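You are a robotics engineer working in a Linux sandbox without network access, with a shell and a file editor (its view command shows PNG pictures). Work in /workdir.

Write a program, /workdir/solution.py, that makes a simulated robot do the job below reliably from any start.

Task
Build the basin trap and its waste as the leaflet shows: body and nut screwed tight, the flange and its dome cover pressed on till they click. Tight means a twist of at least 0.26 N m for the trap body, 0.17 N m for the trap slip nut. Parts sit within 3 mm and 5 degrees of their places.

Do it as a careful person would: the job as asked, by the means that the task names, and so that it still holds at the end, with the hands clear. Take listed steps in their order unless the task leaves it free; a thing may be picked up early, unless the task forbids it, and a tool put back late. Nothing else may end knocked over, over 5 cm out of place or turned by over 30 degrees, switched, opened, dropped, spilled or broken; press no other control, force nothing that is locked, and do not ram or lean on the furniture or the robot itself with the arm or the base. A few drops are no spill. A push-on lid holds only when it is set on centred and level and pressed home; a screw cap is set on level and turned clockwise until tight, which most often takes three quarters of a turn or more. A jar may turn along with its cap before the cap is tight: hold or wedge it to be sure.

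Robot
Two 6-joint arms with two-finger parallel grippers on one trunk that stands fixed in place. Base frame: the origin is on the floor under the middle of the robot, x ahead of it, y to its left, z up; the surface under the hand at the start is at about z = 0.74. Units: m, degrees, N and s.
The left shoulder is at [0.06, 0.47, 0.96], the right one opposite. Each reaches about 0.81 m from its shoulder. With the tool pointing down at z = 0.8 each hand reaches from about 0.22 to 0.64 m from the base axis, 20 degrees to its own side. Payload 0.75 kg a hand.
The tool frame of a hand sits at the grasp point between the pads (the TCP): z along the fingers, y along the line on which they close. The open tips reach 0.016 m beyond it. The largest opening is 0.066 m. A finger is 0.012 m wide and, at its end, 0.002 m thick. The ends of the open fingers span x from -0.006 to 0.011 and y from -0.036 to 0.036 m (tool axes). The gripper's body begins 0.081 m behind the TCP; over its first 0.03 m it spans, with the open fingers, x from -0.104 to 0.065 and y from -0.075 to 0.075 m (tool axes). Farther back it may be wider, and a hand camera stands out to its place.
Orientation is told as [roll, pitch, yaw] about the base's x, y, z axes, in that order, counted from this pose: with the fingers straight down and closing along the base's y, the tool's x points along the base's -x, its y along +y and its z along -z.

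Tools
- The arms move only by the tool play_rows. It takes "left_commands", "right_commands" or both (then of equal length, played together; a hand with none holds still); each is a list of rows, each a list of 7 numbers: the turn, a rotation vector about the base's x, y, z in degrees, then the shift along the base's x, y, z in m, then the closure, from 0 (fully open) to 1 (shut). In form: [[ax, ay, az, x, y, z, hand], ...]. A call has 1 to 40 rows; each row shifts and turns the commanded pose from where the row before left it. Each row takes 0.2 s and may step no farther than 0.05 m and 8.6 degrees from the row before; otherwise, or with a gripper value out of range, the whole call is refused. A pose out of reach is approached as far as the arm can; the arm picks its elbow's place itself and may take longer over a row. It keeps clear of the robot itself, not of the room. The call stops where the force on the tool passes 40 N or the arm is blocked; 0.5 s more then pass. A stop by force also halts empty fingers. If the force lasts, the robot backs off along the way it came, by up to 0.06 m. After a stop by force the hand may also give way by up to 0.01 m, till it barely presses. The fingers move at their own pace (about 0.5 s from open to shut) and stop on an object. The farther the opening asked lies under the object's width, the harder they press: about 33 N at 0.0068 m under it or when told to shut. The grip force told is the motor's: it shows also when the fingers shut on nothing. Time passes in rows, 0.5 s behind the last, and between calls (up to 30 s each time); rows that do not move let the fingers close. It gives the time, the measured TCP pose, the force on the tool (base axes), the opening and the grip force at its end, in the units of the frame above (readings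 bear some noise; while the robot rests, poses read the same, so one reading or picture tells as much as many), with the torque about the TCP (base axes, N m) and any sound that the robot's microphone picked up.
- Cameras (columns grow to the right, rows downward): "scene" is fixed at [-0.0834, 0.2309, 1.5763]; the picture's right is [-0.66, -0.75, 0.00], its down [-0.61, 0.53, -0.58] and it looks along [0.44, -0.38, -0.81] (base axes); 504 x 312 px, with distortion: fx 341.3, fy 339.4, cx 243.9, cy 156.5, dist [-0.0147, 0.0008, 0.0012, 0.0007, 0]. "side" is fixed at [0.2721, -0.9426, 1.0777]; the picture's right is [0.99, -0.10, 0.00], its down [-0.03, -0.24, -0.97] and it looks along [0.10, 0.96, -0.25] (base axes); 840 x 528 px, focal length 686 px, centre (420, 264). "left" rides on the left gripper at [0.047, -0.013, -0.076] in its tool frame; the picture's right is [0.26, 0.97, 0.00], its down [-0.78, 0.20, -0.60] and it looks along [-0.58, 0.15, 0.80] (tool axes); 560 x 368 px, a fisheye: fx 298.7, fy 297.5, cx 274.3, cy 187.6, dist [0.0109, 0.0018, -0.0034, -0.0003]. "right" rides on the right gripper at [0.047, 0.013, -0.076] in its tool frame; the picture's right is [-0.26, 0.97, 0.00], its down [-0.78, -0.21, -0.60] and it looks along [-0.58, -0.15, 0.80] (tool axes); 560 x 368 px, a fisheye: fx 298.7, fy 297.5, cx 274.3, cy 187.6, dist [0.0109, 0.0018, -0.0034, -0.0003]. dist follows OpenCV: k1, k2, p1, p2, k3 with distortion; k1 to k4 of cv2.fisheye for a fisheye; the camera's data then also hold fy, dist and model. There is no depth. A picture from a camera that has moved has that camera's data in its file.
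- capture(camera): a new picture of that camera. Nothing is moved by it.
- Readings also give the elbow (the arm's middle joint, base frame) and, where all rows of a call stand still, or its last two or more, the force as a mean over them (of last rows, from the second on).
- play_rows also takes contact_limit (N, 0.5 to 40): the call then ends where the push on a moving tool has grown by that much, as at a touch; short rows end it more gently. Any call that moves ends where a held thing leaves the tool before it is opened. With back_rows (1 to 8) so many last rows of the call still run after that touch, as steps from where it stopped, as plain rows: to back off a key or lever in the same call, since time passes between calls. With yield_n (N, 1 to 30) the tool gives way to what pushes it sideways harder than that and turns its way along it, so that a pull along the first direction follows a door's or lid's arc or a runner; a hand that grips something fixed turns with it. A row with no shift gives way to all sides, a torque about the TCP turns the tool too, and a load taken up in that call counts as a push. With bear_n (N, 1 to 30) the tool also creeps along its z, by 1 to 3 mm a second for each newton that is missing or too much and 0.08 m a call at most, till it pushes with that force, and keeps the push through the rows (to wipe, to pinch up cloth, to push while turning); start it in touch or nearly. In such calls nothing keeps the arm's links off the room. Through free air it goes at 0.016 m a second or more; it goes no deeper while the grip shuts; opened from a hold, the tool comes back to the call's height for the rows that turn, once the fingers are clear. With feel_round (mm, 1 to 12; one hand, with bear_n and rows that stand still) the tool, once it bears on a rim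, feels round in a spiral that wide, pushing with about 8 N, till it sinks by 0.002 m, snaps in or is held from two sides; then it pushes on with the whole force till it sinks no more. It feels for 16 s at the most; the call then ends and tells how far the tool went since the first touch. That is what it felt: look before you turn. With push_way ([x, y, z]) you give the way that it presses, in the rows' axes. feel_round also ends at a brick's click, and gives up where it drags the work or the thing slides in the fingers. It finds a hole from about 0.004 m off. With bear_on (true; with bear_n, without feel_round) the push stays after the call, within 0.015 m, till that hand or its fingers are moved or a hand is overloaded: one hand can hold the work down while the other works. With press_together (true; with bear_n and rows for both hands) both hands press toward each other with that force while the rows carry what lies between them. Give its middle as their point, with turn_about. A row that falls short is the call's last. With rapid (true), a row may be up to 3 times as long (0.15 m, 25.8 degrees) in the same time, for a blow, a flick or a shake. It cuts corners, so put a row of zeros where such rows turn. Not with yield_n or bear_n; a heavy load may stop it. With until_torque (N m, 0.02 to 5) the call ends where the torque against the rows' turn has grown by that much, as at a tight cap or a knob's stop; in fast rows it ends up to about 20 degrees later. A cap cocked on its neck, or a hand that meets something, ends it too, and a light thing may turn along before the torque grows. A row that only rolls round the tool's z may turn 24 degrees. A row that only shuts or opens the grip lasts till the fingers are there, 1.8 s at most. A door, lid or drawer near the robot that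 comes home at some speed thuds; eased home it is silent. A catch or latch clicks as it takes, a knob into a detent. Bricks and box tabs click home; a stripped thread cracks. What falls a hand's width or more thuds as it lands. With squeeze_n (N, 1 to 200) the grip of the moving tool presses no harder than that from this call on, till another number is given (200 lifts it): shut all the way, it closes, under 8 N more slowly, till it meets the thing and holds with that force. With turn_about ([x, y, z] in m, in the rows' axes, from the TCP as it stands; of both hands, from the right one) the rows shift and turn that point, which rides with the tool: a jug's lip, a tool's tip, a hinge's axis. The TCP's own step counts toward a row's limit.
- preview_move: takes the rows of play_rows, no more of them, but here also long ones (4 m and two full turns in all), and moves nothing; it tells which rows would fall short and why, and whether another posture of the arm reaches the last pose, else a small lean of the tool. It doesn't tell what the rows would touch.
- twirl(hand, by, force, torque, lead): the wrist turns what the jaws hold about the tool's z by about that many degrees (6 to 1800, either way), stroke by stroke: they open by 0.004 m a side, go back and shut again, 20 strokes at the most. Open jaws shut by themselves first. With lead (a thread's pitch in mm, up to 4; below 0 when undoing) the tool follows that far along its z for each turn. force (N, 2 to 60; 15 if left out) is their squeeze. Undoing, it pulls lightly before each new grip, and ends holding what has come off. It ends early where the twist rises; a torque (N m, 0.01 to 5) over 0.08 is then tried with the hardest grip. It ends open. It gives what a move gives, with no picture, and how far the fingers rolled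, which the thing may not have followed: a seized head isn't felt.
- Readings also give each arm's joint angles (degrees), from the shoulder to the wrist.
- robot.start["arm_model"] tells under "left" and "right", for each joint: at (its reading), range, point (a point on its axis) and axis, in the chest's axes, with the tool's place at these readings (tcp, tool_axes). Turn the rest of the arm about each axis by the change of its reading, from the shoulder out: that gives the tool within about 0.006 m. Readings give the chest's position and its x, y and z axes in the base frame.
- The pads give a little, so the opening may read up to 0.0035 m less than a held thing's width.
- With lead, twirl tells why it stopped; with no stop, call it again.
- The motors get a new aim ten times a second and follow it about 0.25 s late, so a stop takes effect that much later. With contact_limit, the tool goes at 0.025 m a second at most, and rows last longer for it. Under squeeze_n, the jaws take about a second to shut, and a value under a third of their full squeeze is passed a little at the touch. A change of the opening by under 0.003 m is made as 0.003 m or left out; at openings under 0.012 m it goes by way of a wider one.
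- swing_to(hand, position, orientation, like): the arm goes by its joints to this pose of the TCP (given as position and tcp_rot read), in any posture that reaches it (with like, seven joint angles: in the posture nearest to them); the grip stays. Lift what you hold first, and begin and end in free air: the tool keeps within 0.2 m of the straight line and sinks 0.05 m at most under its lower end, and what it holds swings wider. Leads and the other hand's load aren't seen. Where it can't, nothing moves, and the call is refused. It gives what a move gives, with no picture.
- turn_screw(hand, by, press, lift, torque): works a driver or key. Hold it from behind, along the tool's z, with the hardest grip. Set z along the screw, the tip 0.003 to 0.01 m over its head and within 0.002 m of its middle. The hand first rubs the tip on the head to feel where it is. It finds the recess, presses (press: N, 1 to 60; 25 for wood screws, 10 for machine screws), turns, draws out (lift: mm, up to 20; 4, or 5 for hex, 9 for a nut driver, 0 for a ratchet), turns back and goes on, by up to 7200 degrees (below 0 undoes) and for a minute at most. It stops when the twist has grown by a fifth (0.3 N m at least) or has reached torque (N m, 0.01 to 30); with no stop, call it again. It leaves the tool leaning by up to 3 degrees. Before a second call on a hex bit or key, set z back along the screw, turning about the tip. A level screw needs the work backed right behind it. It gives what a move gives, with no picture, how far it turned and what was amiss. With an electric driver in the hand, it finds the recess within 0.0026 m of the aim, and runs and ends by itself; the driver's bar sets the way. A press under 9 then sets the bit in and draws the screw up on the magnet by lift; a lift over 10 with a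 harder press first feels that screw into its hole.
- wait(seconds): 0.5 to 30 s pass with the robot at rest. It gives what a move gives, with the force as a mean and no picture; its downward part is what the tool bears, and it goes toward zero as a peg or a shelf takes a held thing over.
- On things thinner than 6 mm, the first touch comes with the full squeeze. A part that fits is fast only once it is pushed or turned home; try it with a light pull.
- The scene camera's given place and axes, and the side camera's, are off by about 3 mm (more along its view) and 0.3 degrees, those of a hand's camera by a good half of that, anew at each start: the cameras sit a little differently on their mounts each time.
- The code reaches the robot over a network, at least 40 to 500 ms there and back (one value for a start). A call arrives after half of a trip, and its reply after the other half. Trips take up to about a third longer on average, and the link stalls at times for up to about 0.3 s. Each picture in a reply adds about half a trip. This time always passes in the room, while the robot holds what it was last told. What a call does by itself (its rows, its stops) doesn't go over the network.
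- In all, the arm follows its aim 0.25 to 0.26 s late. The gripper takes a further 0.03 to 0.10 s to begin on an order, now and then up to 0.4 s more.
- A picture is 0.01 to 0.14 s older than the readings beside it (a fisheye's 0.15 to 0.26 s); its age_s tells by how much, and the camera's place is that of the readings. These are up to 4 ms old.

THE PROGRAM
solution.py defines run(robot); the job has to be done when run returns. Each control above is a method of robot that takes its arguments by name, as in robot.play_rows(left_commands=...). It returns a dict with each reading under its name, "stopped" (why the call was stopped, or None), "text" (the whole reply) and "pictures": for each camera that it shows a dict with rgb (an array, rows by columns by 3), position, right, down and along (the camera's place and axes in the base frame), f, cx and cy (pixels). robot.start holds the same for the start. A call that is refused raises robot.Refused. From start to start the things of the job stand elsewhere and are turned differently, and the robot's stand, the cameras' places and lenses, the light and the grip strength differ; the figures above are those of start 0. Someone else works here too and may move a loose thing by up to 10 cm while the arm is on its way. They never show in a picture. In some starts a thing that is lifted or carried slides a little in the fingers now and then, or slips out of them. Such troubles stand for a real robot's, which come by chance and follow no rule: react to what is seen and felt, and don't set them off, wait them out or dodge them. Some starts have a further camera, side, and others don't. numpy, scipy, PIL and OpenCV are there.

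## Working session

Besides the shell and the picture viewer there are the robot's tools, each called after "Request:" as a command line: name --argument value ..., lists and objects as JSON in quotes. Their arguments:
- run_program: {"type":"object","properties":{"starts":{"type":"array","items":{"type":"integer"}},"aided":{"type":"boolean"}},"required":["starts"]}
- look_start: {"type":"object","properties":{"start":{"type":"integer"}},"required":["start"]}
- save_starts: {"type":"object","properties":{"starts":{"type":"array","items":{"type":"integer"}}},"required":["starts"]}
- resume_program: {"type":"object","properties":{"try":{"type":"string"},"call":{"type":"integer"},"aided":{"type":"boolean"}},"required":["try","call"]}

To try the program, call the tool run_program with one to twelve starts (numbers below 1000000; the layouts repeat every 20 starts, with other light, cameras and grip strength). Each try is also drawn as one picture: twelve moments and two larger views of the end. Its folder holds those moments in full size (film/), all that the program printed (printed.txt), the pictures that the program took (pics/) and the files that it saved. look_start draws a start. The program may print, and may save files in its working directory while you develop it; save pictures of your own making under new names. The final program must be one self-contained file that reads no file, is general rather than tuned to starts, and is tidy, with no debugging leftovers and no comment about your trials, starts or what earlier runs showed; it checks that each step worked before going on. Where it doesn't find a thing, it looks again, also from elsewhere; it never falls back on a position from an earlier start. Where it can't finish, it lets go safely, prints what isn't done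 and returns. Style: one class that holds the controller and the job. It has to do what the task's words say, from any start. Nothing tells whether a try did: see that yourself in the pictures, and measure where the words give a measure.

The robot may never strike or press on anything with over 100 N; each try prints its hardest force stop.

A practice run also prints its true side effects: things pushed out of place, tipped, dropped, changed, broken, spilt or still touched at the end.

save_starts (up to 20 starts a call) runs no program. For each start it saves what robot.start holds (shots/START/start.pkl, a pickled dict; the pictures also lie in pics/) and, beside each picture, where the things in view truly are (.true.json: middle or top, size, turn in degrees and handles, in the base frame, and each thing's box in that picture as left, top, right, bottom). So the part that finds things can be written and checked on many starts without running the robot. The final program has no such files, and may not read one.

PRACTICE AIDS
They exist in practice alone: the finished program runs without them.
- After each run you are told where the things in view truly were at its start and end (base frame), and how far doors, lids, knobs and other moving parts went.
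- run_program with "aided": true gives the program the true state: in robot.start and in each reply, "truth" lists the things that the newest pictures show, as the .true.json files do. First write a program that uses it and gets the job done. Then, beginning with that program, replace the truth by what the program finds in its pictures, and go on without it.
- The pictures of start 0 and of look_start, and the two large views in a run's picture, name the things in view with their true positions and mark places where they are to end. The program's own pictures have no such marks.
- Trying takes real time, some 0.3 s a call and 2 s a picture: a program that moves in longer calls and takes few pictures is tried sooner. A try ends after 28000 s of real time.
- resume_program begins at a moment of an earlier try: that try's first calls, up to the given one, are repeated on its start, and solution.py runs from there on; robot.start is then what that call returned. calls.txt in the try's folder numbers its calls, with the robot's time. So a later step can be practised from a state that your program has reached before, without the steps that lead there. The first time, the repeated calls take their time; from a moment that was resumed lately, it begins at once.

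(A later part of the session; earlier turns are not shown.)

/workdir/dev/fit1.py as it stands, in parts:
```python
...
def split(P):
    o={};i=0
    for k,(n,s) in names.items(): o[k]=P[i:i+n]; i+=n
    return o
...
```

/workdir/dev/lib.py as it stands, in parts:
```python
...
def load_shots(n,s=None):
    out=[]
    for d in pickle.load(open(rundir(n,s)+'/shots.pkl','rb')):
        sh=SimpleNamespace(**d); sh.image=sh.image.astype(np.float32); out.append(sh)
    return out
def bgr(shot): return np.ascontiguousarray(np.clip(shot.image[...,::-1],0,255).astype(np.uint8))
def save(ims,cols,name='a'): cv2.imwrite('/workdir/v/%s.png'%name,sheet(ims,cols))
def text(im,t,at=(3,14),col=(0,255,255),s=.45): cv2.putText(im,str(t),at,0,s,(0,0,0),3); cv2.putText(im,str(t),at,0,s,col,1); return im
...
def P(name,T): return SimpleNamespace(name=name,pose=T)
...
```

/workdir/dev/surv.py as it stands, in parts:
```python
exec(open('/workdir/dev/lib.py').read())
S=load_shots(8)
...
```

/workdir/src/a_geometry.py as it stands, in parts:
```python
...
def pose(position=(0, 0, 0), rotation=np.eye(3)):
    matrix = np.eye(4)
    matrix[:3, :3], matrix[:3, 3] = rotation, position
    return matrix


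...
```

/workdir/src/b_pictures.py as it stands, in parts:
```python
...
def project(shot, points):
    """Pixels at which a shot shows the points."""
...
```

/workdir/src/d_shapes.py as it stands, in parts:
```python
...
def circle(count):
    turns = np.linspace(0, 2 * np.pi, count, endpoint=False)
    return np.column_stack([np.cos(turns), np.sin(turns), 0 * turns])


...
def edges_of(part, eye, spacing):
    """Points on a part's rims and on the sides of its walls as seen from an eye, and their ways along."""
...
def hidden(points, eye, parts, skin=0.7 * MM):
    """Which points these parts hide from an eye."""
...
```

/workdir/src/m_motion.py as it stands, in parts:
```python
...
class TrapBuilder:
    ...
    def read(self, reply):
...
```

Request:
run_program --starts '[0]' --aided true

```text
start 0: the program ran to its end; ended at 185 s after 87 calls; force stops 0; side effects: none; picture: runs/009_start0/film.png
truly, at the start (base frame, m): trap bowl middle [0.298, -0.126, 0.773], turned -74.0 degrees; large trap seal middle [0.319, 0.054, 0.757], turned -91.0 degrees; trap inlet pipe middle [0.5, -0.082, 0.8], turned 155.0 degrees; trap cone washer middle [0.386, 0.153, 0.758], turned -91.0 degrees; trap slip ring middle [0.306, 0.155, 0.756], turned -91.0 degrees; hair catcher basket middle [0.533, 0.115, 0.767], turned -171.0 degrees; trap body middle [0.484, -0.222, 0.789], turned -91.0 degrees; trap slip nut middle [0.294, -0.03, 0.76], turned -161.0 degrees; basin waste flange middle [0.452, -0.327, 0.771], turned -118.0 degrees; waste dome cover middle [0.359, -0.381, 0.747], turned -157.0 degrees; teal work board middle [0.392, -0.072, 0.753], turned -91.0 degrees; basin trap leaflet middle [0.686, -0.196, 0.873], turned -87.0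 degrees
truly, at the end (base frame, m): trap bowl middle [0.355, -0.008, 0.773], turned -72.0 degrees; large trap seal middle [0.32, 0.058, 0.757], turned -89.0 degrees; trap inlet pipe middle [0.5, -0.082, 0.8], turned 155.0 degrees; trap cone washer middle [0.387, 0.153, 0.758], turned -91.0 degrees; trap slip ring middle [0.307, 0.155, 0.756], turned -91.0 degrees; hair catcher basket middle [0.533, 0.115, 0.767], turned -171.0 degrees; trap body middle [0.484, -0.222, 0.789], turned -91.0 degrees; trap slip nut middle [0.29, -0.239, 0.76], turned 178.0 degrees; basin waste flange middle [0.452, -0.327, 0.771], turned -118.0 degrees; waste dome cover middle [0.359, -0.381, 0.747], turned -157.0 degrees; teal work board middle [0.392, -0.072, 0.753], turned -91.0 degrees; basin trap leaflet middle [0.686, -0.196, 0.873], turned -87.0 degrees
nt [ 2.04  0.15 10.7 ] axis [-0.09  0.03] gap 0.0549
    to +6.0 foot err [-0.38 -0.91  5.65] F [0.4 1.3 0.2] gap 0.0549
    to +2.0 foot err [ 0.34 -0.04  2.03] F [-3.2 -5.  -0.4] gap 0.0549
    to -1.0 foot err [0.89 0.67 1.  ] F [-1.4 -3.5  0.1] gap 0.0549
    to -3.0 foot err [0.77 1.07 0.69] F [-0.1  0.6  4.6] gap 0.0549
    to -6.0 foot err [0.87 1.28 0.58] F [-1.9 -3.9  5. ] gap 0.0549
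    press 5 foot err [1.95 3.23 0.52] F [-2.  -2.7  5.8] gap 0.0549
    press 10 foot err [2.37 4.66 0.37] F [-2.5 -2.7  8.3] gap 0.0549
    press 15 foot err [ 3.25  5.66 -0.87] F [-2.7 -3.7 10.3] gap 0.0549
    press 20 foot err [ 4.35  7.41 -4.13] F [ 0.  -1.8 10.4] gap 0.0549
    press 25 foot err [ 5.13  8.4  -7.97] F [-0.7  0.  11.4] gap 0.0549
    press 30 foot err [  5.66   8.88 -13.  ] F [-1.2 -1.6 11.6] gap 0.0549
    press 20 foot err [  4.76   7.78 -12.86] F [1.  1.2 4.8] gap 0.0549
    press 10 foot err [  2.26   3.3  -12.93] F [0.9 1.9 0.8] gap 0.0546
    press 0 foot err [ -0.85  -1.36 -12.96] F [ 0.6 -0.9 -2. ] gap 0.0546
  fit bowl  0.28 0.86 at [-37.93  63.68   0.  ] lean [0. 0.] moved [-2.08 -2.96  0.  ]
     truth bowl [-38.11  63.34  25.  ] yaw -72.0 tilt 0 z [ 0. 50.]
checkpoint bowl call 76
pick seal roll 30 lean 0 clear 5.0
  fit seal  0.26 0.93 at [-75.28 125.06   7.  ] lean [0. 0.] moved [0.21 0.11 0.  ]
  at grasp [0.15 0.39 1.26]
  gap 0.0514 force 1.9
Traceback (most recent call last):
  File "solution.py", line 869, in run
    try: experiment(robot)
         ~~~~~~~~~~^^^^^^^
  File "solution.py", line 952, in experiment
    b.pick(L,'seal',depth=.004); b.bring(L,p.pose[:3,3]+Z*.07); s=b.look(L,'seal over bowl'); b.inhand(L,[s]); b.refit(p,[s],play_of(p,[2,2,0],[0,0,0])); foot=p.pose[:3,3]+Z*.0365
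    ~~~~~~^^^^^^^^^^^^^^^^^^^^^
  File "solution.py", line 917, in pick
    b.steer(arm, b.way_up(arm, arm.q, lift)); b.inhand(arm)
    ~~~~~~~^^^^^^^^^^^^^^^^^^^^^^^^^^^^^^^^^
  File "solution.py", line 644, in steer
    self.play(arm, [*aims, aims[-1], aims[-1], rests[-1]])
    ~~~~~~~~~^^^^^^^^^^^^^^^^^^^^^^^^^^^^^^^^^^^^^^^^^^^^^
  File "solution.py", line 880, in play
    TrapBuilder.play(s, arm, aims, **o); s.note(arm)
    ~~~~~~~~~~~~~~~~^^^^^^^^^^^^^^^^^^^
  File "solution.py", line 627, in play
    raise RuntimeError("the arm was stopped: " + str(self.reply["stopped"]))
RuntimeError: the arm was stopped: stopped in row 5 (left hand): the held thing left the tool; the commanded pose is now the measured one

cpu 3.9 calls 152 pictures 20
```

```bash
cd /workdir; sed -n '1,2p;13,32p' runs/009_start0/printed.txt | cut -c1-170; cat > dev/show.py <<'EOF'
"""show.py run start [tag substring | a:b] [scale] : shots with fitted overlays"""
exec(open('/workdir/dev/lib.py').read())
S=load_shots(int(sys.argv[1]),None if sys.argv[2]=='-' else sys.argv[2]); sel=sys.argv[3]; k=float(sys.argv[4]) if len(sys.argv)>4 else 1
idx=list(range(len(S)))
idx=idx[slice(*[int(x) if x else None for x in sel.split(':')])] if ':' in sel else [int(x) for x in sel.split(',')] if sel[0] in '-0123456789' else [i for i in idx if any(t in S[i].tag for t in sel.split('|'))]
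ims=[]
for i in idx:
    s=S[i]; im=cv2.resize((255*(bgr(s)/255.)**.8).astype(np.uint8),None,fx=k,fy=k,interpolation=cv2.INTER_CUBIC); eye=s.camera[:3,3]; parts=[P(n,T) for n,T in getattr(s,'drawn',{}).items()]
    for p in parts:
        pts,_=edges_of(p,eye,6/k*np.linalg.norm(eye-p.pose[:3,3])/300); pts=pts[~hidden(pts,eye,parts)]
        for u in (project(s,pts)+.5)*k-.5:
            if abs(u).max()<3000: cv2.circle(im,(int(u[0]*8),int(u[1]*8)),6,(0,0,255) if p.name!='washer' else (255,255,0),-1,cv2.LINE_AA,3)
    if k>1: im=im[:int(260*k),int(110*k):int(450*k)]
    ims.append(text(im[::-1,::-1].copy(),'%d %s %s'%(i,s.hand[0],s.tag)))
save(ims,max(1,min(len(ims),1700//ims[0].shape[1])))
EOF
python dev/show.py 9 0 12: 0.75; python - <<'EOF'
import pickle,numpy as np
L=pickle.load(open('/workdir/runs/009_start0/log.pkl','rb'))
for l in L[-9:]:
    if l[0]=='play_rows': print(l[3],len(l[1]['left_commands']),l[2]['left_finger_gap'],l[2]['left_grasp_force'],l[2]['left_position'],l[2]['stopped'])
print(L[-1][2]['text'][:900])
EOF
```

```text
0.9317803660565723
0.7864583333333334
checkpoint cal call 29
pick nut roll 0 lean 0 clear 9.0
  fit nut  0.33 0.89 at [-98.76  39.86   0.  ] lean [0. 0.] moved [ 0.3  -0.09  0.  ]
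  at grasp [-0.03  0.01  0.18]
  gap 0.0486 force 13.1
  fit nut in hand 0.32 0.76 at [-100.27   36.82   25.48] lean [0.24 0.88] moved [-0.53 -0.57  1.11]
    hold: grip point [2.39 0.17 9.61] axis [-0.55  0.13] gap 0.0486
    to +6.0 foot err [-0.16 -0.71  4.64] F [-0.1  0.3 -0.7] gap 0.0486
    to +2.0 foot err [ 0.45 -0.25  2.1 ] F [ 0.1 -0.9 -1.6] gap 0.0486
    to -1.0 foot err [0.7  0.02 0.96] F [-1.2 -0.5 -0.5] gap 0.0486
    to -3.0 foot err [0.95 0.23 0.45] F [-2.5 -4.1  6.2] gap 0.0486
  fit nut  0.33 0.9 at [ -98.52 -169.55    0.45] lean [-0.17 -0.02] moved [0.53 0.23 0.  ]
     truth nut [ -99.07 -168.75   12.  ] yaw 178.0 tilt 0 z [ 0. 24.]
pick bowl roll 0 lean 0 clear 23.0
  fit bowl  0.3 0.86 at [-92.82 -56.65   0.  ] lean [0. 0.] moved [ 0.   -0.12  0.  ]
  at grasp [-0.44  0.11 -0.57]
  gap 0.0549 force 12.8
  fit bowl in hand 0.34 0.92 at [-92.31 -57.92  30.78] lean [-0.18  0.17] moved [0.29 0.02 1.07]
    hold: grip point [ 2.04  0.15 10.7 ] axis [-0.09  0.03] gap 0.0549
    to +6.0 foot err [-0.38 -0.91  5.65] F [0.4 1.3 0.2] gap 0.0549
83 5 0.0661 0.0 [0.3251, 0.0644, 0.7681] None
84 5 0.0661 0.1 [0.3252, 0.0643, 0.7681] None
85 1 0.0542 6.3 [0.3264, 0.0659, 0.768] None
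86 3 0.0514 1.9 [0.3271, 0.0671, 0.7678] None
87 6 0.0385 0.1 [0.3254, 0.0684, 0.7925] stopped in row 5 (left hand): the held thing left the tool; the commanded pose is now the measured one
time: 185.0
left_position: [0.3254, 0.0684, 0.7925]
left_tcp_rot: [1.1, 4.4, -22.1]
left_ft_force: [2.0, -3.1, 0.4]
left_torque: [0.15, 0.03, 0.0]
left_finger_gap: 0.0385
left_grasp_force: 0.1
left_joint angles: [55.9, 40.7, 0.0, 80.9, 1.8, 62.7, 32.9]
left_elbow: [0.195, 0.2709, 1.149]
right_position: [0.3752, -0.4148, 1.1532]
right_tcp_rot: [-0.3, -15.4, 10.4]
right_ft_force: [-1.5, -0.8, 0.5]
right_torque: [0.02, 0.0, -0.01]
right_finger_gap: 0.0658
right_grasp_force: 0.0
right_joint angles: [10.0, -15.3, 0.0, 89.7, -0.2, 90.3, -0.4]
right_elbow: [0.039, -0.474, 1.265]
left joints allow a turn about the tool's z of: [200.0, -140.0]
chest position: [-0.0, -0.0, 0.9601]
chest axes: [[1.0, 0.0, 0.0], [0.0, 1.0, 0.0], [0.0, 0.0, 1.0]]
stopped in row 5 (left hand): the held thing left the tool; the commanded pose is now the measured one
```

View /workdir/v/a.png

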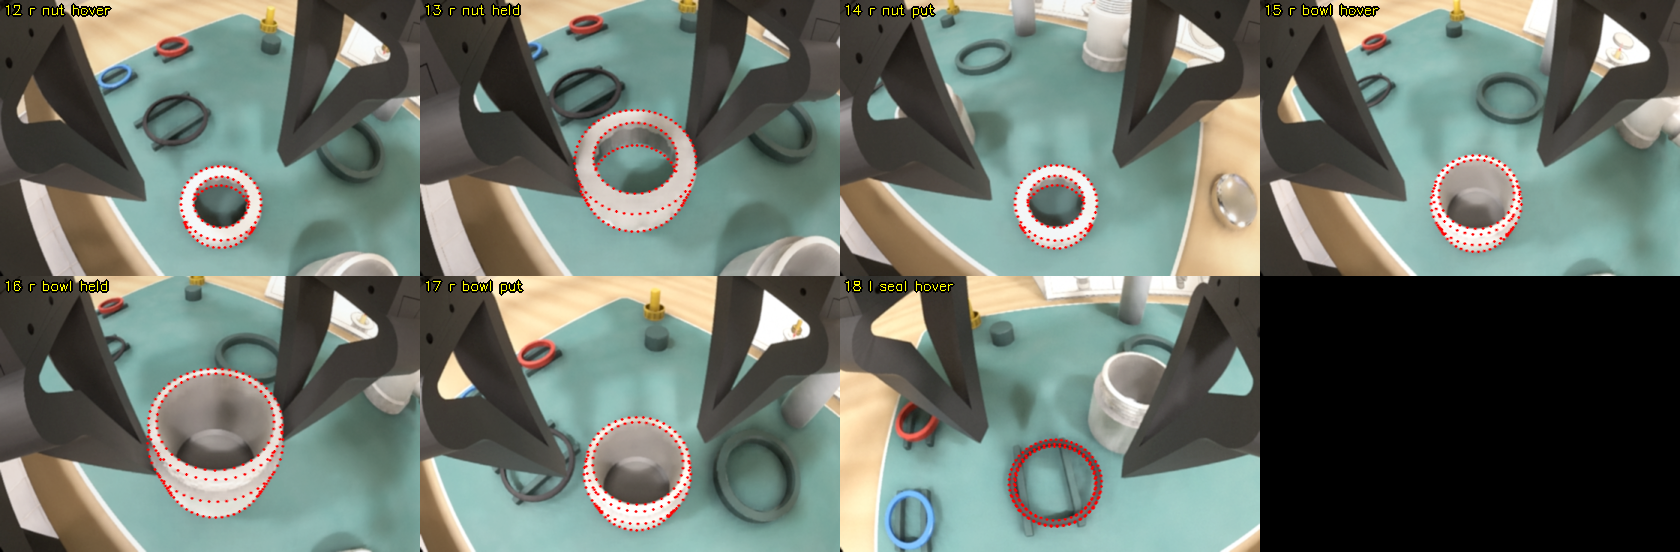

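```bash
cd /workdir; python - <<'EOF'
import pickle,numpy as np
L=pickle.load(open('/workdir/runs/009_start0/log.pkl','rb'))
for l in L:
    if l[0]=='play_rows' and (l[3] in range(34,40) or l[3] in range(52,58) or l[3]>78):
        h='left' if 'left_commands' in l[1] else 'right'; r=l[2]
        print(l[3],r['time'],len(l[1][h+'_commands']),l[1][h+'_commands'][-1][6],r[h+'_finger_gap'],r[h+'_grasp_force'],r[h+'_position'],r[h+'_ft_force'],r[h+'_joint angles'])
EOF
ls runs/009_start0/film; python - <<'EOF'
import cv2,glob
f=sorted(glob.glob('/workdir/runs/009_start0/film/*')); print([cv2.imread(x).shape for x in f[-3:]], cv2.imread('/workdir/runs/009_start0/film.png').shape)
EOF
```

```text
34 80.5 5 0.0 0.0661 0.0 [0.2923, -0.0267, 0.7917] [-0.6, -1.0, 0.1] [62.1, 40.7, 0.0, 80.9, 0.5, 57.1, 0.0]
35 82.8 8 0.0 0.0661 0.0 [0.2932, -0.0253, 0.773] [0.2, 2.3, -0.3] [62.1, 42.8, 0.0, 81.0, 0.6, 54.7, 0.1]
36 84.5 1 1.0 0.0486 12.0 [0.2931, -0.0255, 0.7729] [1.9, 3.0, 1.8] [62.2, 42.8, 0.0, 81.0, 0.5, 54.6, 0.2]
37 85.8 3 1.0 0.0486 13.1 [0.293, -0.0255, 0.7729] [1.7, 3.7, 1.9] [62.2, 42.8, 0.0, 81.1, 0.5, 54.6, 0.2]
38 87.7 6 1.0 0.0486 12.7 [0.2919, -0.0276, 0.7975] [1.8, 3.6, -1.2] [62.2, 39.9, 0.0, 81.1, 0.5, 57.8, 0.2]
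52 116.2 5 0.0 0.0658 0.1 [0.2981, -0.1214, 0.8191] [-0.1, -0.1, -0.9] [55.4, 25.3, 0.0, 103.4, 0.6, 49.7, -0.1]
53 119.2 11 0.0 0.0658 0.0 [0.2976, -0.1228, 0.7883] [-1.1, -1.5, -0.5] [55.4, 28.9, 0.0, 104.4, 0.6, 45.1, -0.1]
54 120.7 1 1.0 0.0549 12.6 [0.2975, -0.1227, 0.7885] [-1.1, 0.6, -0.4] [55.5, 28.9, 0.0, 104.4, 0.6, 45.2, -0.2]
55 122.0 3 1.0 0.0549 12.8 [0.2976, -0.1227, 0.7885] [0.5, 0.8, -0.1] [55.4, 28.9, 0.0, 104.4, 0.6, 45.1, -0.2]
56 123.9 6 1.0 0.0549 12.5 [0.2977, -0.1238, 0.8181] [-0.9, -1.4, -0.7] [55.4, 25.1, 0.0, 103.9, 0.3, 49.4, 0.0]
80 172.9 11 0.0 0.0661 0.1 [0.3225, 0.0654, 0.777] [-0.4, 0.2, 0.5] [56.4, 42.1, 0.0, 81.6, 1.7, 60.0, 32.7]
81 174.8 6 0.0 0.0661 0.1 [0.3239, 0.0645, 0.7789] [0.6, 0.4, -0.3] [56.4, 42.1, 0.0, 81.1, 1.6, 60.3, 32.7]
82 176.7 6 0.0 0.0661 0.0 [0.3248, 0.0654, 0.7667] [0.2, 0.6, -1.2] [56.2, 43.3, 0.0, 81.4, 1.6, 58.7, 32.9]
83 178.4 5 0.0 0.0661 0.0 [0.3251, 0.0644, 0.7681] [0.0, -0.4, -0.1] [56.2, 43.3, 0.0, 81.2, 1.8, 58.9, 32.8]
84 180.2 5 0.0 0.0661 0.1 [0.3252, 0.0643, 0.7681] [2.8, -2.9, 0.1] [56.2, 43.3, 0.0, 81.2, 1.8, 58.8, 32.4]
85 181.8 1 1.0 0.0542 6.3 [0.3264, 0.0659, 0.768] [-0.7, 6.1, -1.9] [56.0, 43.3, 0.0, 81.3, 1.8, 58.9, 32.5]
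86 183.1 3 1.0 0.0514 1.9 [0.3271, 0.0671, 0.7678] [1.0, 3.2, 1.8] [55.9, 43.3, 0.0, 81.3, 1.7, 59.1, 32.7]
87 185.0 6 1.0 0.0385 0.1 [0.3254, 0.0684, 0.7925] [2.0, -3.1, 0.4] [55.9, 40.7, 0.0, 80.9, 1.8, 62.7, 32.9]
00_0s.png
01_15s.png
02_36s.png
03_47s.png
04_68s.png
05_75s.png
06_94s.png
07_107s.png
08_128s.png
09_144s.png
10_173s.png
11_185s.png
[(400, 640, 3), (400, 640, 3), (400, 640, 3)] (1000, 1280, 3)
```

View /workdir/runs/009_start0/film.png

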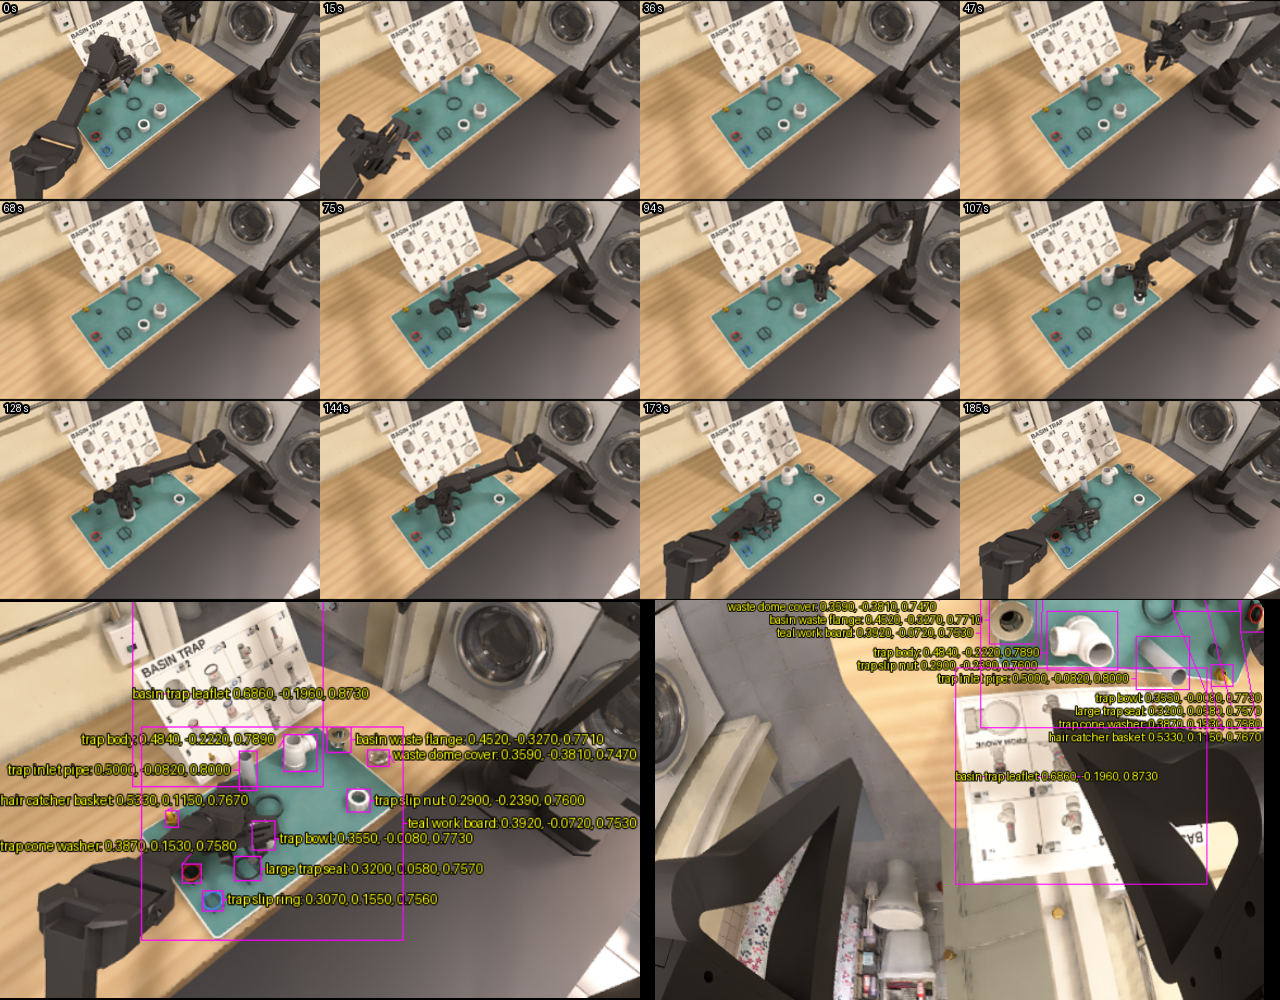

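```bash
cd /workdir && ls && wc -l src/*.py dev/*.py exp/*.py && cat build.py && cat src/a_geometry.py src/b_pictures.py src/c_calibration.py
```

```text
build.py
dev
exp
pics
runs
shots
solution.py
src
start0
v
  163 src/a_geometry.py
   73 src/b_pictures.py
   75 src/c_calibration.py
  169 src/d_shapes.py
   82 src/e_fitting.py
  158 src/m_motion.py
   91 src/n_planning.py
   30 dev/base0.py
   27 dev/cam0.py
   40 dev/fit0.py
   63 dev/fit1.py
   60 dev/harness.py
   25 dev/kin0.py
   22 dev/layouts.py
   28 dev/lib.py
   71 dev/loc0.py
   28 dev/meas.py
   12 dev/plot.py
   16 dev/s1.py
   15 dev/s2.py
   13 dev/s3.py
   12 dev/s4.py
   15 dev/show.py
   21 dev/slack.py
   27 dev/surv.py
   36 dev/t_cal.py
   38 exp/e1.py
   15 exp/e2.py
   68 exp/proto.py
 1493 total
"""python build.py [exp.py [checkpoint.pkl]] -> solution.py"""
import sys,glob,base64,zlib
src=''.join(open(f).read() for f in sorted(glob.glob('/workdir/src/*.py')) if len(sys.argv)==1 or 'z_run' not in f)
if len(sys.argv)>1:
    ck=repr(base64.b85encode(zlib.compress(open(sys.argv[2],'rb').read()))) if len(sys.argv)>2 else 'None'
    src+=open('/workdir/dev/harness.py').read()+'\nCHECKPOINT = '+ck+'\n'+open('/workdir/exp/proto.py').read()*('X_' in open(sys.argv[1]).read())+open(sys.argv[1]).read()
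compile(src,'solution.py','exec'); open('/workdir/solution.py','w').write(src); print(len(src.split('\n')),'lines')
"""Builds the basin trap and its waste in the order of the leaflet.

Lengths are in metres and angles in degrees unless a comment says otherwise.
Poses are 4 x 4 matrices, told from the middle of the work board's top. Each arm is calibrated against the outline of the work
board, and each part is located by fitting its shape to the hand cameras' pictures.
"""
from itertools import product
from types import SimpleNamespace

import cv2
import numpy as np
from scipy.linalg import block_diag
from scipy.spatial import cKDTree
from scipy.spatial.transform import Rotation

MM = 0.001
X, Y, Z = np.eye(3)
HANDS = ("left", "right")


# ------------------------------------------------------------------ poses

def unit(v):
    return v / (np.linalg.norm(v, axis=-1, keepdims=True) + 1e-12)


def turn(vector):
    """Rotation matrix of a rotation vector."""
    return cv2.Rodrigues(np.radians(np.array(vector, float)))[0]


def turn_of(matrix):
    """Rotation vector of a rotation matrix."""
    return np.degrees(Rotation.from_matrix(matrix[:3, :3]).as_rotvec())


def turn_onto(a, b):
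    """The smallest rotation that takes direction a to direction b."""
    axis = np.cross(a, b)
    return turn(unit(axis if axis.any() else np.cross(a, [0.6, 0.8, 0.0])) * angle(a, b))


def angle(a, b):
    return float(np.degrees(np.arccos(np.clip(unit(a) @ unit(b), -1, 1))))


def bearing(v):
    return float(np.degrees(np.arctan2(v[1], v[0])))


def wrap(degrees):
    return (degrees + 180) % 360 - 180


def pose(position=(0, 0, 0), rotation=np.eye(3)):
    matrix = np.eye(4)
    matrix[:3, :3], matrix[:3, 3] = rotation, position
    return matrix


def inverse(matrix):
    return pose(-matrix[:3, 3] @ matrix[:3, :3], matrix[:3, :3].T)


def carry(matrix, points):
    """Points of a frame, told in the frame's parent."""
    return np.asarray(points) @ matrix[:3, :3].T + matrix[:3, 3]


def shifted(matrix, shift):
    return pose(matrix[:3, 3] + shift, matrix[:3, :3])


def turned(matrix, rotation, centre):
    return pose(centre + rotation @ (matrix[:3, 3] - centre), rotation @ matrix[:3, :3])


def nudged(matrix, step):
    """The pose moved by six numbers: a shift, then a turn about its origin."""
    return pose(matrix[:3, 3] + step[:3], turn(step[3:]) @ matrix[:3, :3])


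def step_between(a, b):
    return np.r_[b[:3, 3] - a[:3, 3], turn_of(b[:3, :3] @ a[:3, :3].T)]


def slopes(function, x, steps):
    """Value and numeric Jacobian of a function."""
    value = function(x)
    return value, np.stack([(function(x + d) - value) / d.sum() for d in np.diag(steps)], -1)


# ------------------------------------------------------------------ arm kinematics

SHOULDER = {"left": np.array([0.06, 0.47, 0.96]), "right": np.array([0.06, -0.47, 0.96])}
MIRROR = {"left": -1, "right": 1}
UPPER_ARM, FOREARM, HAND_LENGTH = np.array([0.06, 0.0, 0.3]), 0.3, 0.1997
JOINT_LOW = np.array([-175, -104, 20, -172, -102, -172])
JOINT_HIGH = np.array([175, 68, 175, 172, 123, 172])
FINGERS_DOWN = np.diag([-1.0, 1.0, -1.0])
WRIST_TO_TOOL = np.array([[0.0, 0, 1], [0, 1, 0], [-1, 0, 0]])


def forearm_axes(hand, q):
    return turn(Z * MIRROR[hand] * q[0]) @ turn(Y * (q[1] + q[2] - 90))


def elbow_at(hand, q):
    return SHOULDER[hand] + turn(Z * MIRROR[hand] * q[0]) @ turn(Y * q[1]) @ UPPER_ARM


def forward(hand, q):
    """Tool pose at the joint angles q."""
    side, forearm = MIRROR[hand], forearm_axes(hand, q)
    wrist = forearm @ turn(X * side * q[3]) @ turn(Y * q[4]) @ turn(X * side * q[5])
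    position = elbow_at(hand, q) + forearm[:, 0] * FOREARM + wrist[:, 0] * HAND_LENGTH
    return pose(position, wrist @ WRIST_TO_TOOL)


def backward(hand, tool, near):
    """Joint angles for a tool pose, with the wrist nearest to that of near; None if too far."""
    side, upper = MIRROR[hand], np.linalg.norm(UPPER_ARM)
    wrist = tool[:3, 3] - tool[:3, 2] * HAND_LENGTH - SHOULDER[hand]
    span = np.linalg.norm(wrist)
    if not 0.1 < span < upper + FOREARM:
        return None
    raised = np.arccos((upper**2 + span**2 - FOREARM**2) / (2 * upper * span))
    bent = np.arccos((span**2 - upper**2 - FOREARM**2) / (2 * upper * FOREARM))
    crank = np.arctan2(UPPER_ARM[0], UPPER_ARM[2])
    arm = np.degrees([side * np.arctan2(wrist[1], wrist[0]),
                      np.arccos(wrist[2] / span) - raised - crank, bent + crank])
    m = forearm_axes(hand, arm).T @ tool[:3, :3] @ WRIST_TO_TOOL.T
    options = [np.r_[arm, np.degrees([side * np.arctan2(s * m[1, 0], -s * m[2, 0]),
                                      s * np.arccos(np.clip(m[0, 0], -1, 1)),
                                      side * np.arctan2(s * m[0, 1], s * m[0, 2])])]
               for s in (1, -1)]
    return min(options, key=lambda q: np.abs(q - near)[3:5].sum())


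def tool_axes(heading, lean=0.0, roll=0.0):
    """Fingers down, leaning out toward a heading, rolled anticlockwise as seen from above."""
    return turn(Z * heading) @ turn(-Y * lean) @ turn(Z * roll) @ FINGERS_DOWN


def jacobian(hand, q):
    """How the tool shifts and turns for one degree of each joint."""
    tool = forward(hand, q)
    return slopes(lambda at: step_between(tool, forward(hand, at)), q, [0.01] * 6)[1]


def sharpened(hand, q, tool):
    """Joint readings, made to agree with the finer reading of the tool's pose."""
    weights = np.array([2000] * 3 + [2.5] * 3)
    slope = jacobian(hand, q) * weights[:, None]
    return q + np.linalg.solve(slope.T @ slope + np.eye(6), slope.T @ (step_between(forward(hand, q), tool) * weights))


def leverage(hand, q):
    """How hard the arm's weight bears on each joint, against a usual working posture."""
    tool = forward(hand, q)
    places = [elbow_at(hand, q), tool[:3, 3] - tool[:3, 2] * HAND_LENGTH, tool[:3, 3]]
    out = (places - SHOULDER[hand]) @ turn(Z * MIRROR[hand] * q[0])[:, 0]
    return np.array([1, out.sum() / 1.1, (out - out[0]).sum() / 0.6, 1, 1, 1])


# ------------------------------------------------------------------ pictures

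def bulge(lens, theta):
    """The fisheye's stretch at an angle (in radians) from its axis."""
    return np.polyval([*lens.dist[::-1], 1], theta**2)


def project(shot, points):
    """Pixels at which a shot shows the points."""
    seen = (points - shot.camera[:3, 3]) @ shot.camera[:3, :3]
    off = np.hypot(seen[..., 0], seen[..., 1]) + 1e-12
    theta = np.arctan2(off, seen[..., 2])
    stretch = theta * bulge(shot.lens, np.minimum(theta, 1.4)) / off
    return seen[..., :2] * stretch[..., None] * shot.lens.focus + shot.lens.centre


def rays(lens, pixels):
    """Directions of pixels in the camera's axes."""
    flat = (pixels - lens.centre) / lens.focus
    theta = off = np.linalg.norm(flat, axis=-1, keepdims=True) + 1e-12
    for _ in range(4):
        theta = off / bulge(lens, theta)
    return np.concatenate([flat * np.sin(theta) / off, np.cos(theta)], -1)


def on_level(camera, directions, height=0.0):
    """Where rays of a camera meet a level plane."""
    ways = directions @ camera[:3, :3].T
    return camera[:3, 3] + ways * (height - camera[2, 3]) / np.minimum(ways[..., 2:], -1e-3)


def sample(image, pixels):
    """Values of an image at a table of pixels; zero outside it."""
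    return cv2.remap(image, pixels.astype(np.float32), None, cv2.INTER_LINEAR)


def peak(rows):
    """Place and height of the highest value of each row."""
    at = np.clip(rows.argmax(1), 1, rows.shape[1] - 2)
    before, top, after = (rows[np.arange(len(rows)), at + k] for k in (-1, 0, 1))
    return at + np.clip(0.5 * (before - after) / (before - 2 * top + after - 1e-9), -1, 1), top


def is_teal(image):
    red, green, blue = np.moveaxis(image, -1, 0)
    return (green - red > 0.15 * green + 2) & (green > 35) & (abs(blue - green) < 0.28 * green)


def is_wood(image):
    red, green, blue = np.moveaxis(image, -1, 0)
    return (red > green - 8) & (red - blue > 0.12 * red + 2) & (red > 60)


def board_outline(shot):
    """Rays to the line where the board's teal meets its white rim, and to one pixel outside it."""
    teal = cv2.morphologyEx(is_teal(shot.image).astype(np.uint8), cv2.MORPH_OPEN, np.ones((3, 3)))
    contours = cv2.findContours(teal, cv2.RETR_EXTERNAL, cv2.CHAIN_APPROX_NONE)[0]
    contours = [c[:, 0].astype(float) for c in contours if cv2.contourArea(c) > 400]
    if not contours:
        return np.zeros((2, 0, 3))
    pixels = np.vstack(contours)[::5]
    along = unit(np.vstack([np.roll(c, -6, 0) - np.roll(c, 6, 0) for c in contours]))[::5]
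    outward = along[:, ::-1] * [-1, 1]
    reach = np.linalg.norm(on_level(shot.camera, rays(shot.lens, pixels)) - shot.camera[:3, 3], axis=1)
    past_rim = np.outer(shot.lens.focus[0] / reach, [0.012, 0.018, 0.024])
    beyond = sample(shot.image, pixels[:, None] + past_rim[..., None] * outward[:, None])
    red = sample(shot.image, pixels[:, None] + np.arange(-4, 4.1, 0.5)[:, None] * outward[:, None])[..., 0]
    at, rise = peak(red[:, 2:] - red[:, :-2])
    pixels += (at / 2 - 3.5)[:, None] * outward
    good = (rise > 12) & is_wood(beyond).any(1) & (red.min(1) > 0)
    return rays(shot.lens, np.stack([pixels, pixels + outward])[:, good])


# ------------------------------------------------------------------ calibration

BOARD_HALF, BOARD_CORNER = np.array([0.156, 0.2615]), 0.009

# An arm's errors: six joint zeros, the shift and tilt of its base, the shift and turn of its
# camera, and the pixels by which that camera's blur moves the board's outline.
ERROR_SPREAD = np.r_[3, 0.7, 0.7, 2.5, 2.5, 2.5, 0.04, 0.04, 0.008, 0.4, 0.4, [2 * MM] * 3, [0.3] * 3, 0.4]
JOINT_PLAY = np.full(6, 0.05)


def base_pose(hand, errors):
    return turned(pose(errors[6:9]), turn([*errors[9:11], 0]), SHOULDER[hand] + errors[6:9])


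def true_tool(hand, errors, q):
    return base_pose(hand, errors) @ forward(hand, q + errors[:6])


def true_camera(arm, errors, q):
    return true_tool(arm.name, errors, q) @ nudged(arm.mount, errors[11:17])


def beyond_board(points):
    """Signed distance of points from the board's teal area, seen from above."""
    out = np.abs(points[..., :2]) - BOARD_HALF + BOARD_CORNER
    return np.linalg.norm(np.maximum(out, 0), axis=-1) + np.minimum(out.max(-1), 0) - BOARD_CORNER


def outline_misfit(arm, shot, errors, play):
    """Pixels by which a shot's outline misses the board, and their slopes for the errors."""
    shot.camera = true_camera(arm, errors, shot.q + play)
    shot.tool = true_tool(arm.name, errors, shot.q + play)
    on, outside = on_level(shot.camera, shot.outline)
    pixel = np.maximum(abs(beyond_board(outside) - beyond_board(on)), 0.7 * MM * shot.camera[2, 3] / 0.3)
    miss, by_camera = slopes(lambda step: beyond_board(on_level(nudged(shot.camera, step), shot.outline[0])) / pixel,
                             np.zeros(6), [1e-5] * 3 + [1e-3] * 3)
    by_errors = slopes(lambda e: step_between(shot.camera, true_camera(arm, e, shot.q + play)),
                       errors, ERROR_SPREAD * 1e-3)[1]
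    return miss + errors[17], by_camera @ by_errors + np.eye(18)[17]


def calibrate(arm, shots, tolerances):
    """Refine the arm's errors from shots of the board; return the share of the outline that fits."""
    size = len(ERROR_SPREAD)
    prior = block_diag(arm.knowledge, *[np.diag(JOINT_PLAY**-2.0)] * len(shots))
    change = np.zeros(len(prior))
    for tolerance in tolerances:
        normal, pull, misses = prior.copy(), prior @ change, []
        for index, shot in enumerate(shots):
            own = np.r_[:size, size + 6 * index:size + 6 * index + 6]
            miss, slope = outline_misfit(arm, shot, arm.errors + change[:size], change[own[size:]])
            slope = np.c_[slope, slope[:, :6]]
            weight = 0.3 / tolerance**2 / (1 + (miss / tolerance / 2)**2)**2
            normal[np.ix_(own, own)] += slope.T * weight @ slope
            pull[own] += slope.T * weight @ miss
            misses.extend(miss)
        change -= np.linalg.solve(normal, pull)
    arm.errors = arm.errors + change[:size]
    arm.knowledge = np.linalg.inv(np.linalg.inv(normal)[:size, :size])
    for shot, play in zip(shots, change[size:].reshape(-1, 6)):
        outline_misfit(arm, shot, arm.errors, play)
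    return np.sum(np.abs(misses) < 1) / max(len(misses), 100)


def board_middle(shots):
    """Rough middle of the board, from where the shots show teal."""
    grid = np.stack(np.meshgrid(np.arange(0, 0.9, 0.01), np.arange(-0.6, 0.6, 0.01), [0.0]), -1)[:, :, 0]
    votes = np.zeros(grid.shape[:2], np.float32)
    for shot in shots:
        seen = sample(shot.image, project(shot, grid))
        votes += 1.0 * is_teal(seen) - is_wood(seen)
    fit = cv2.boxFilter(np.sign(votes), -1, tuple(int(200 * half) for half in BOARD_HALF))
    return grid[np.unravel_index(fit.argmax(), fit.shape)]
```

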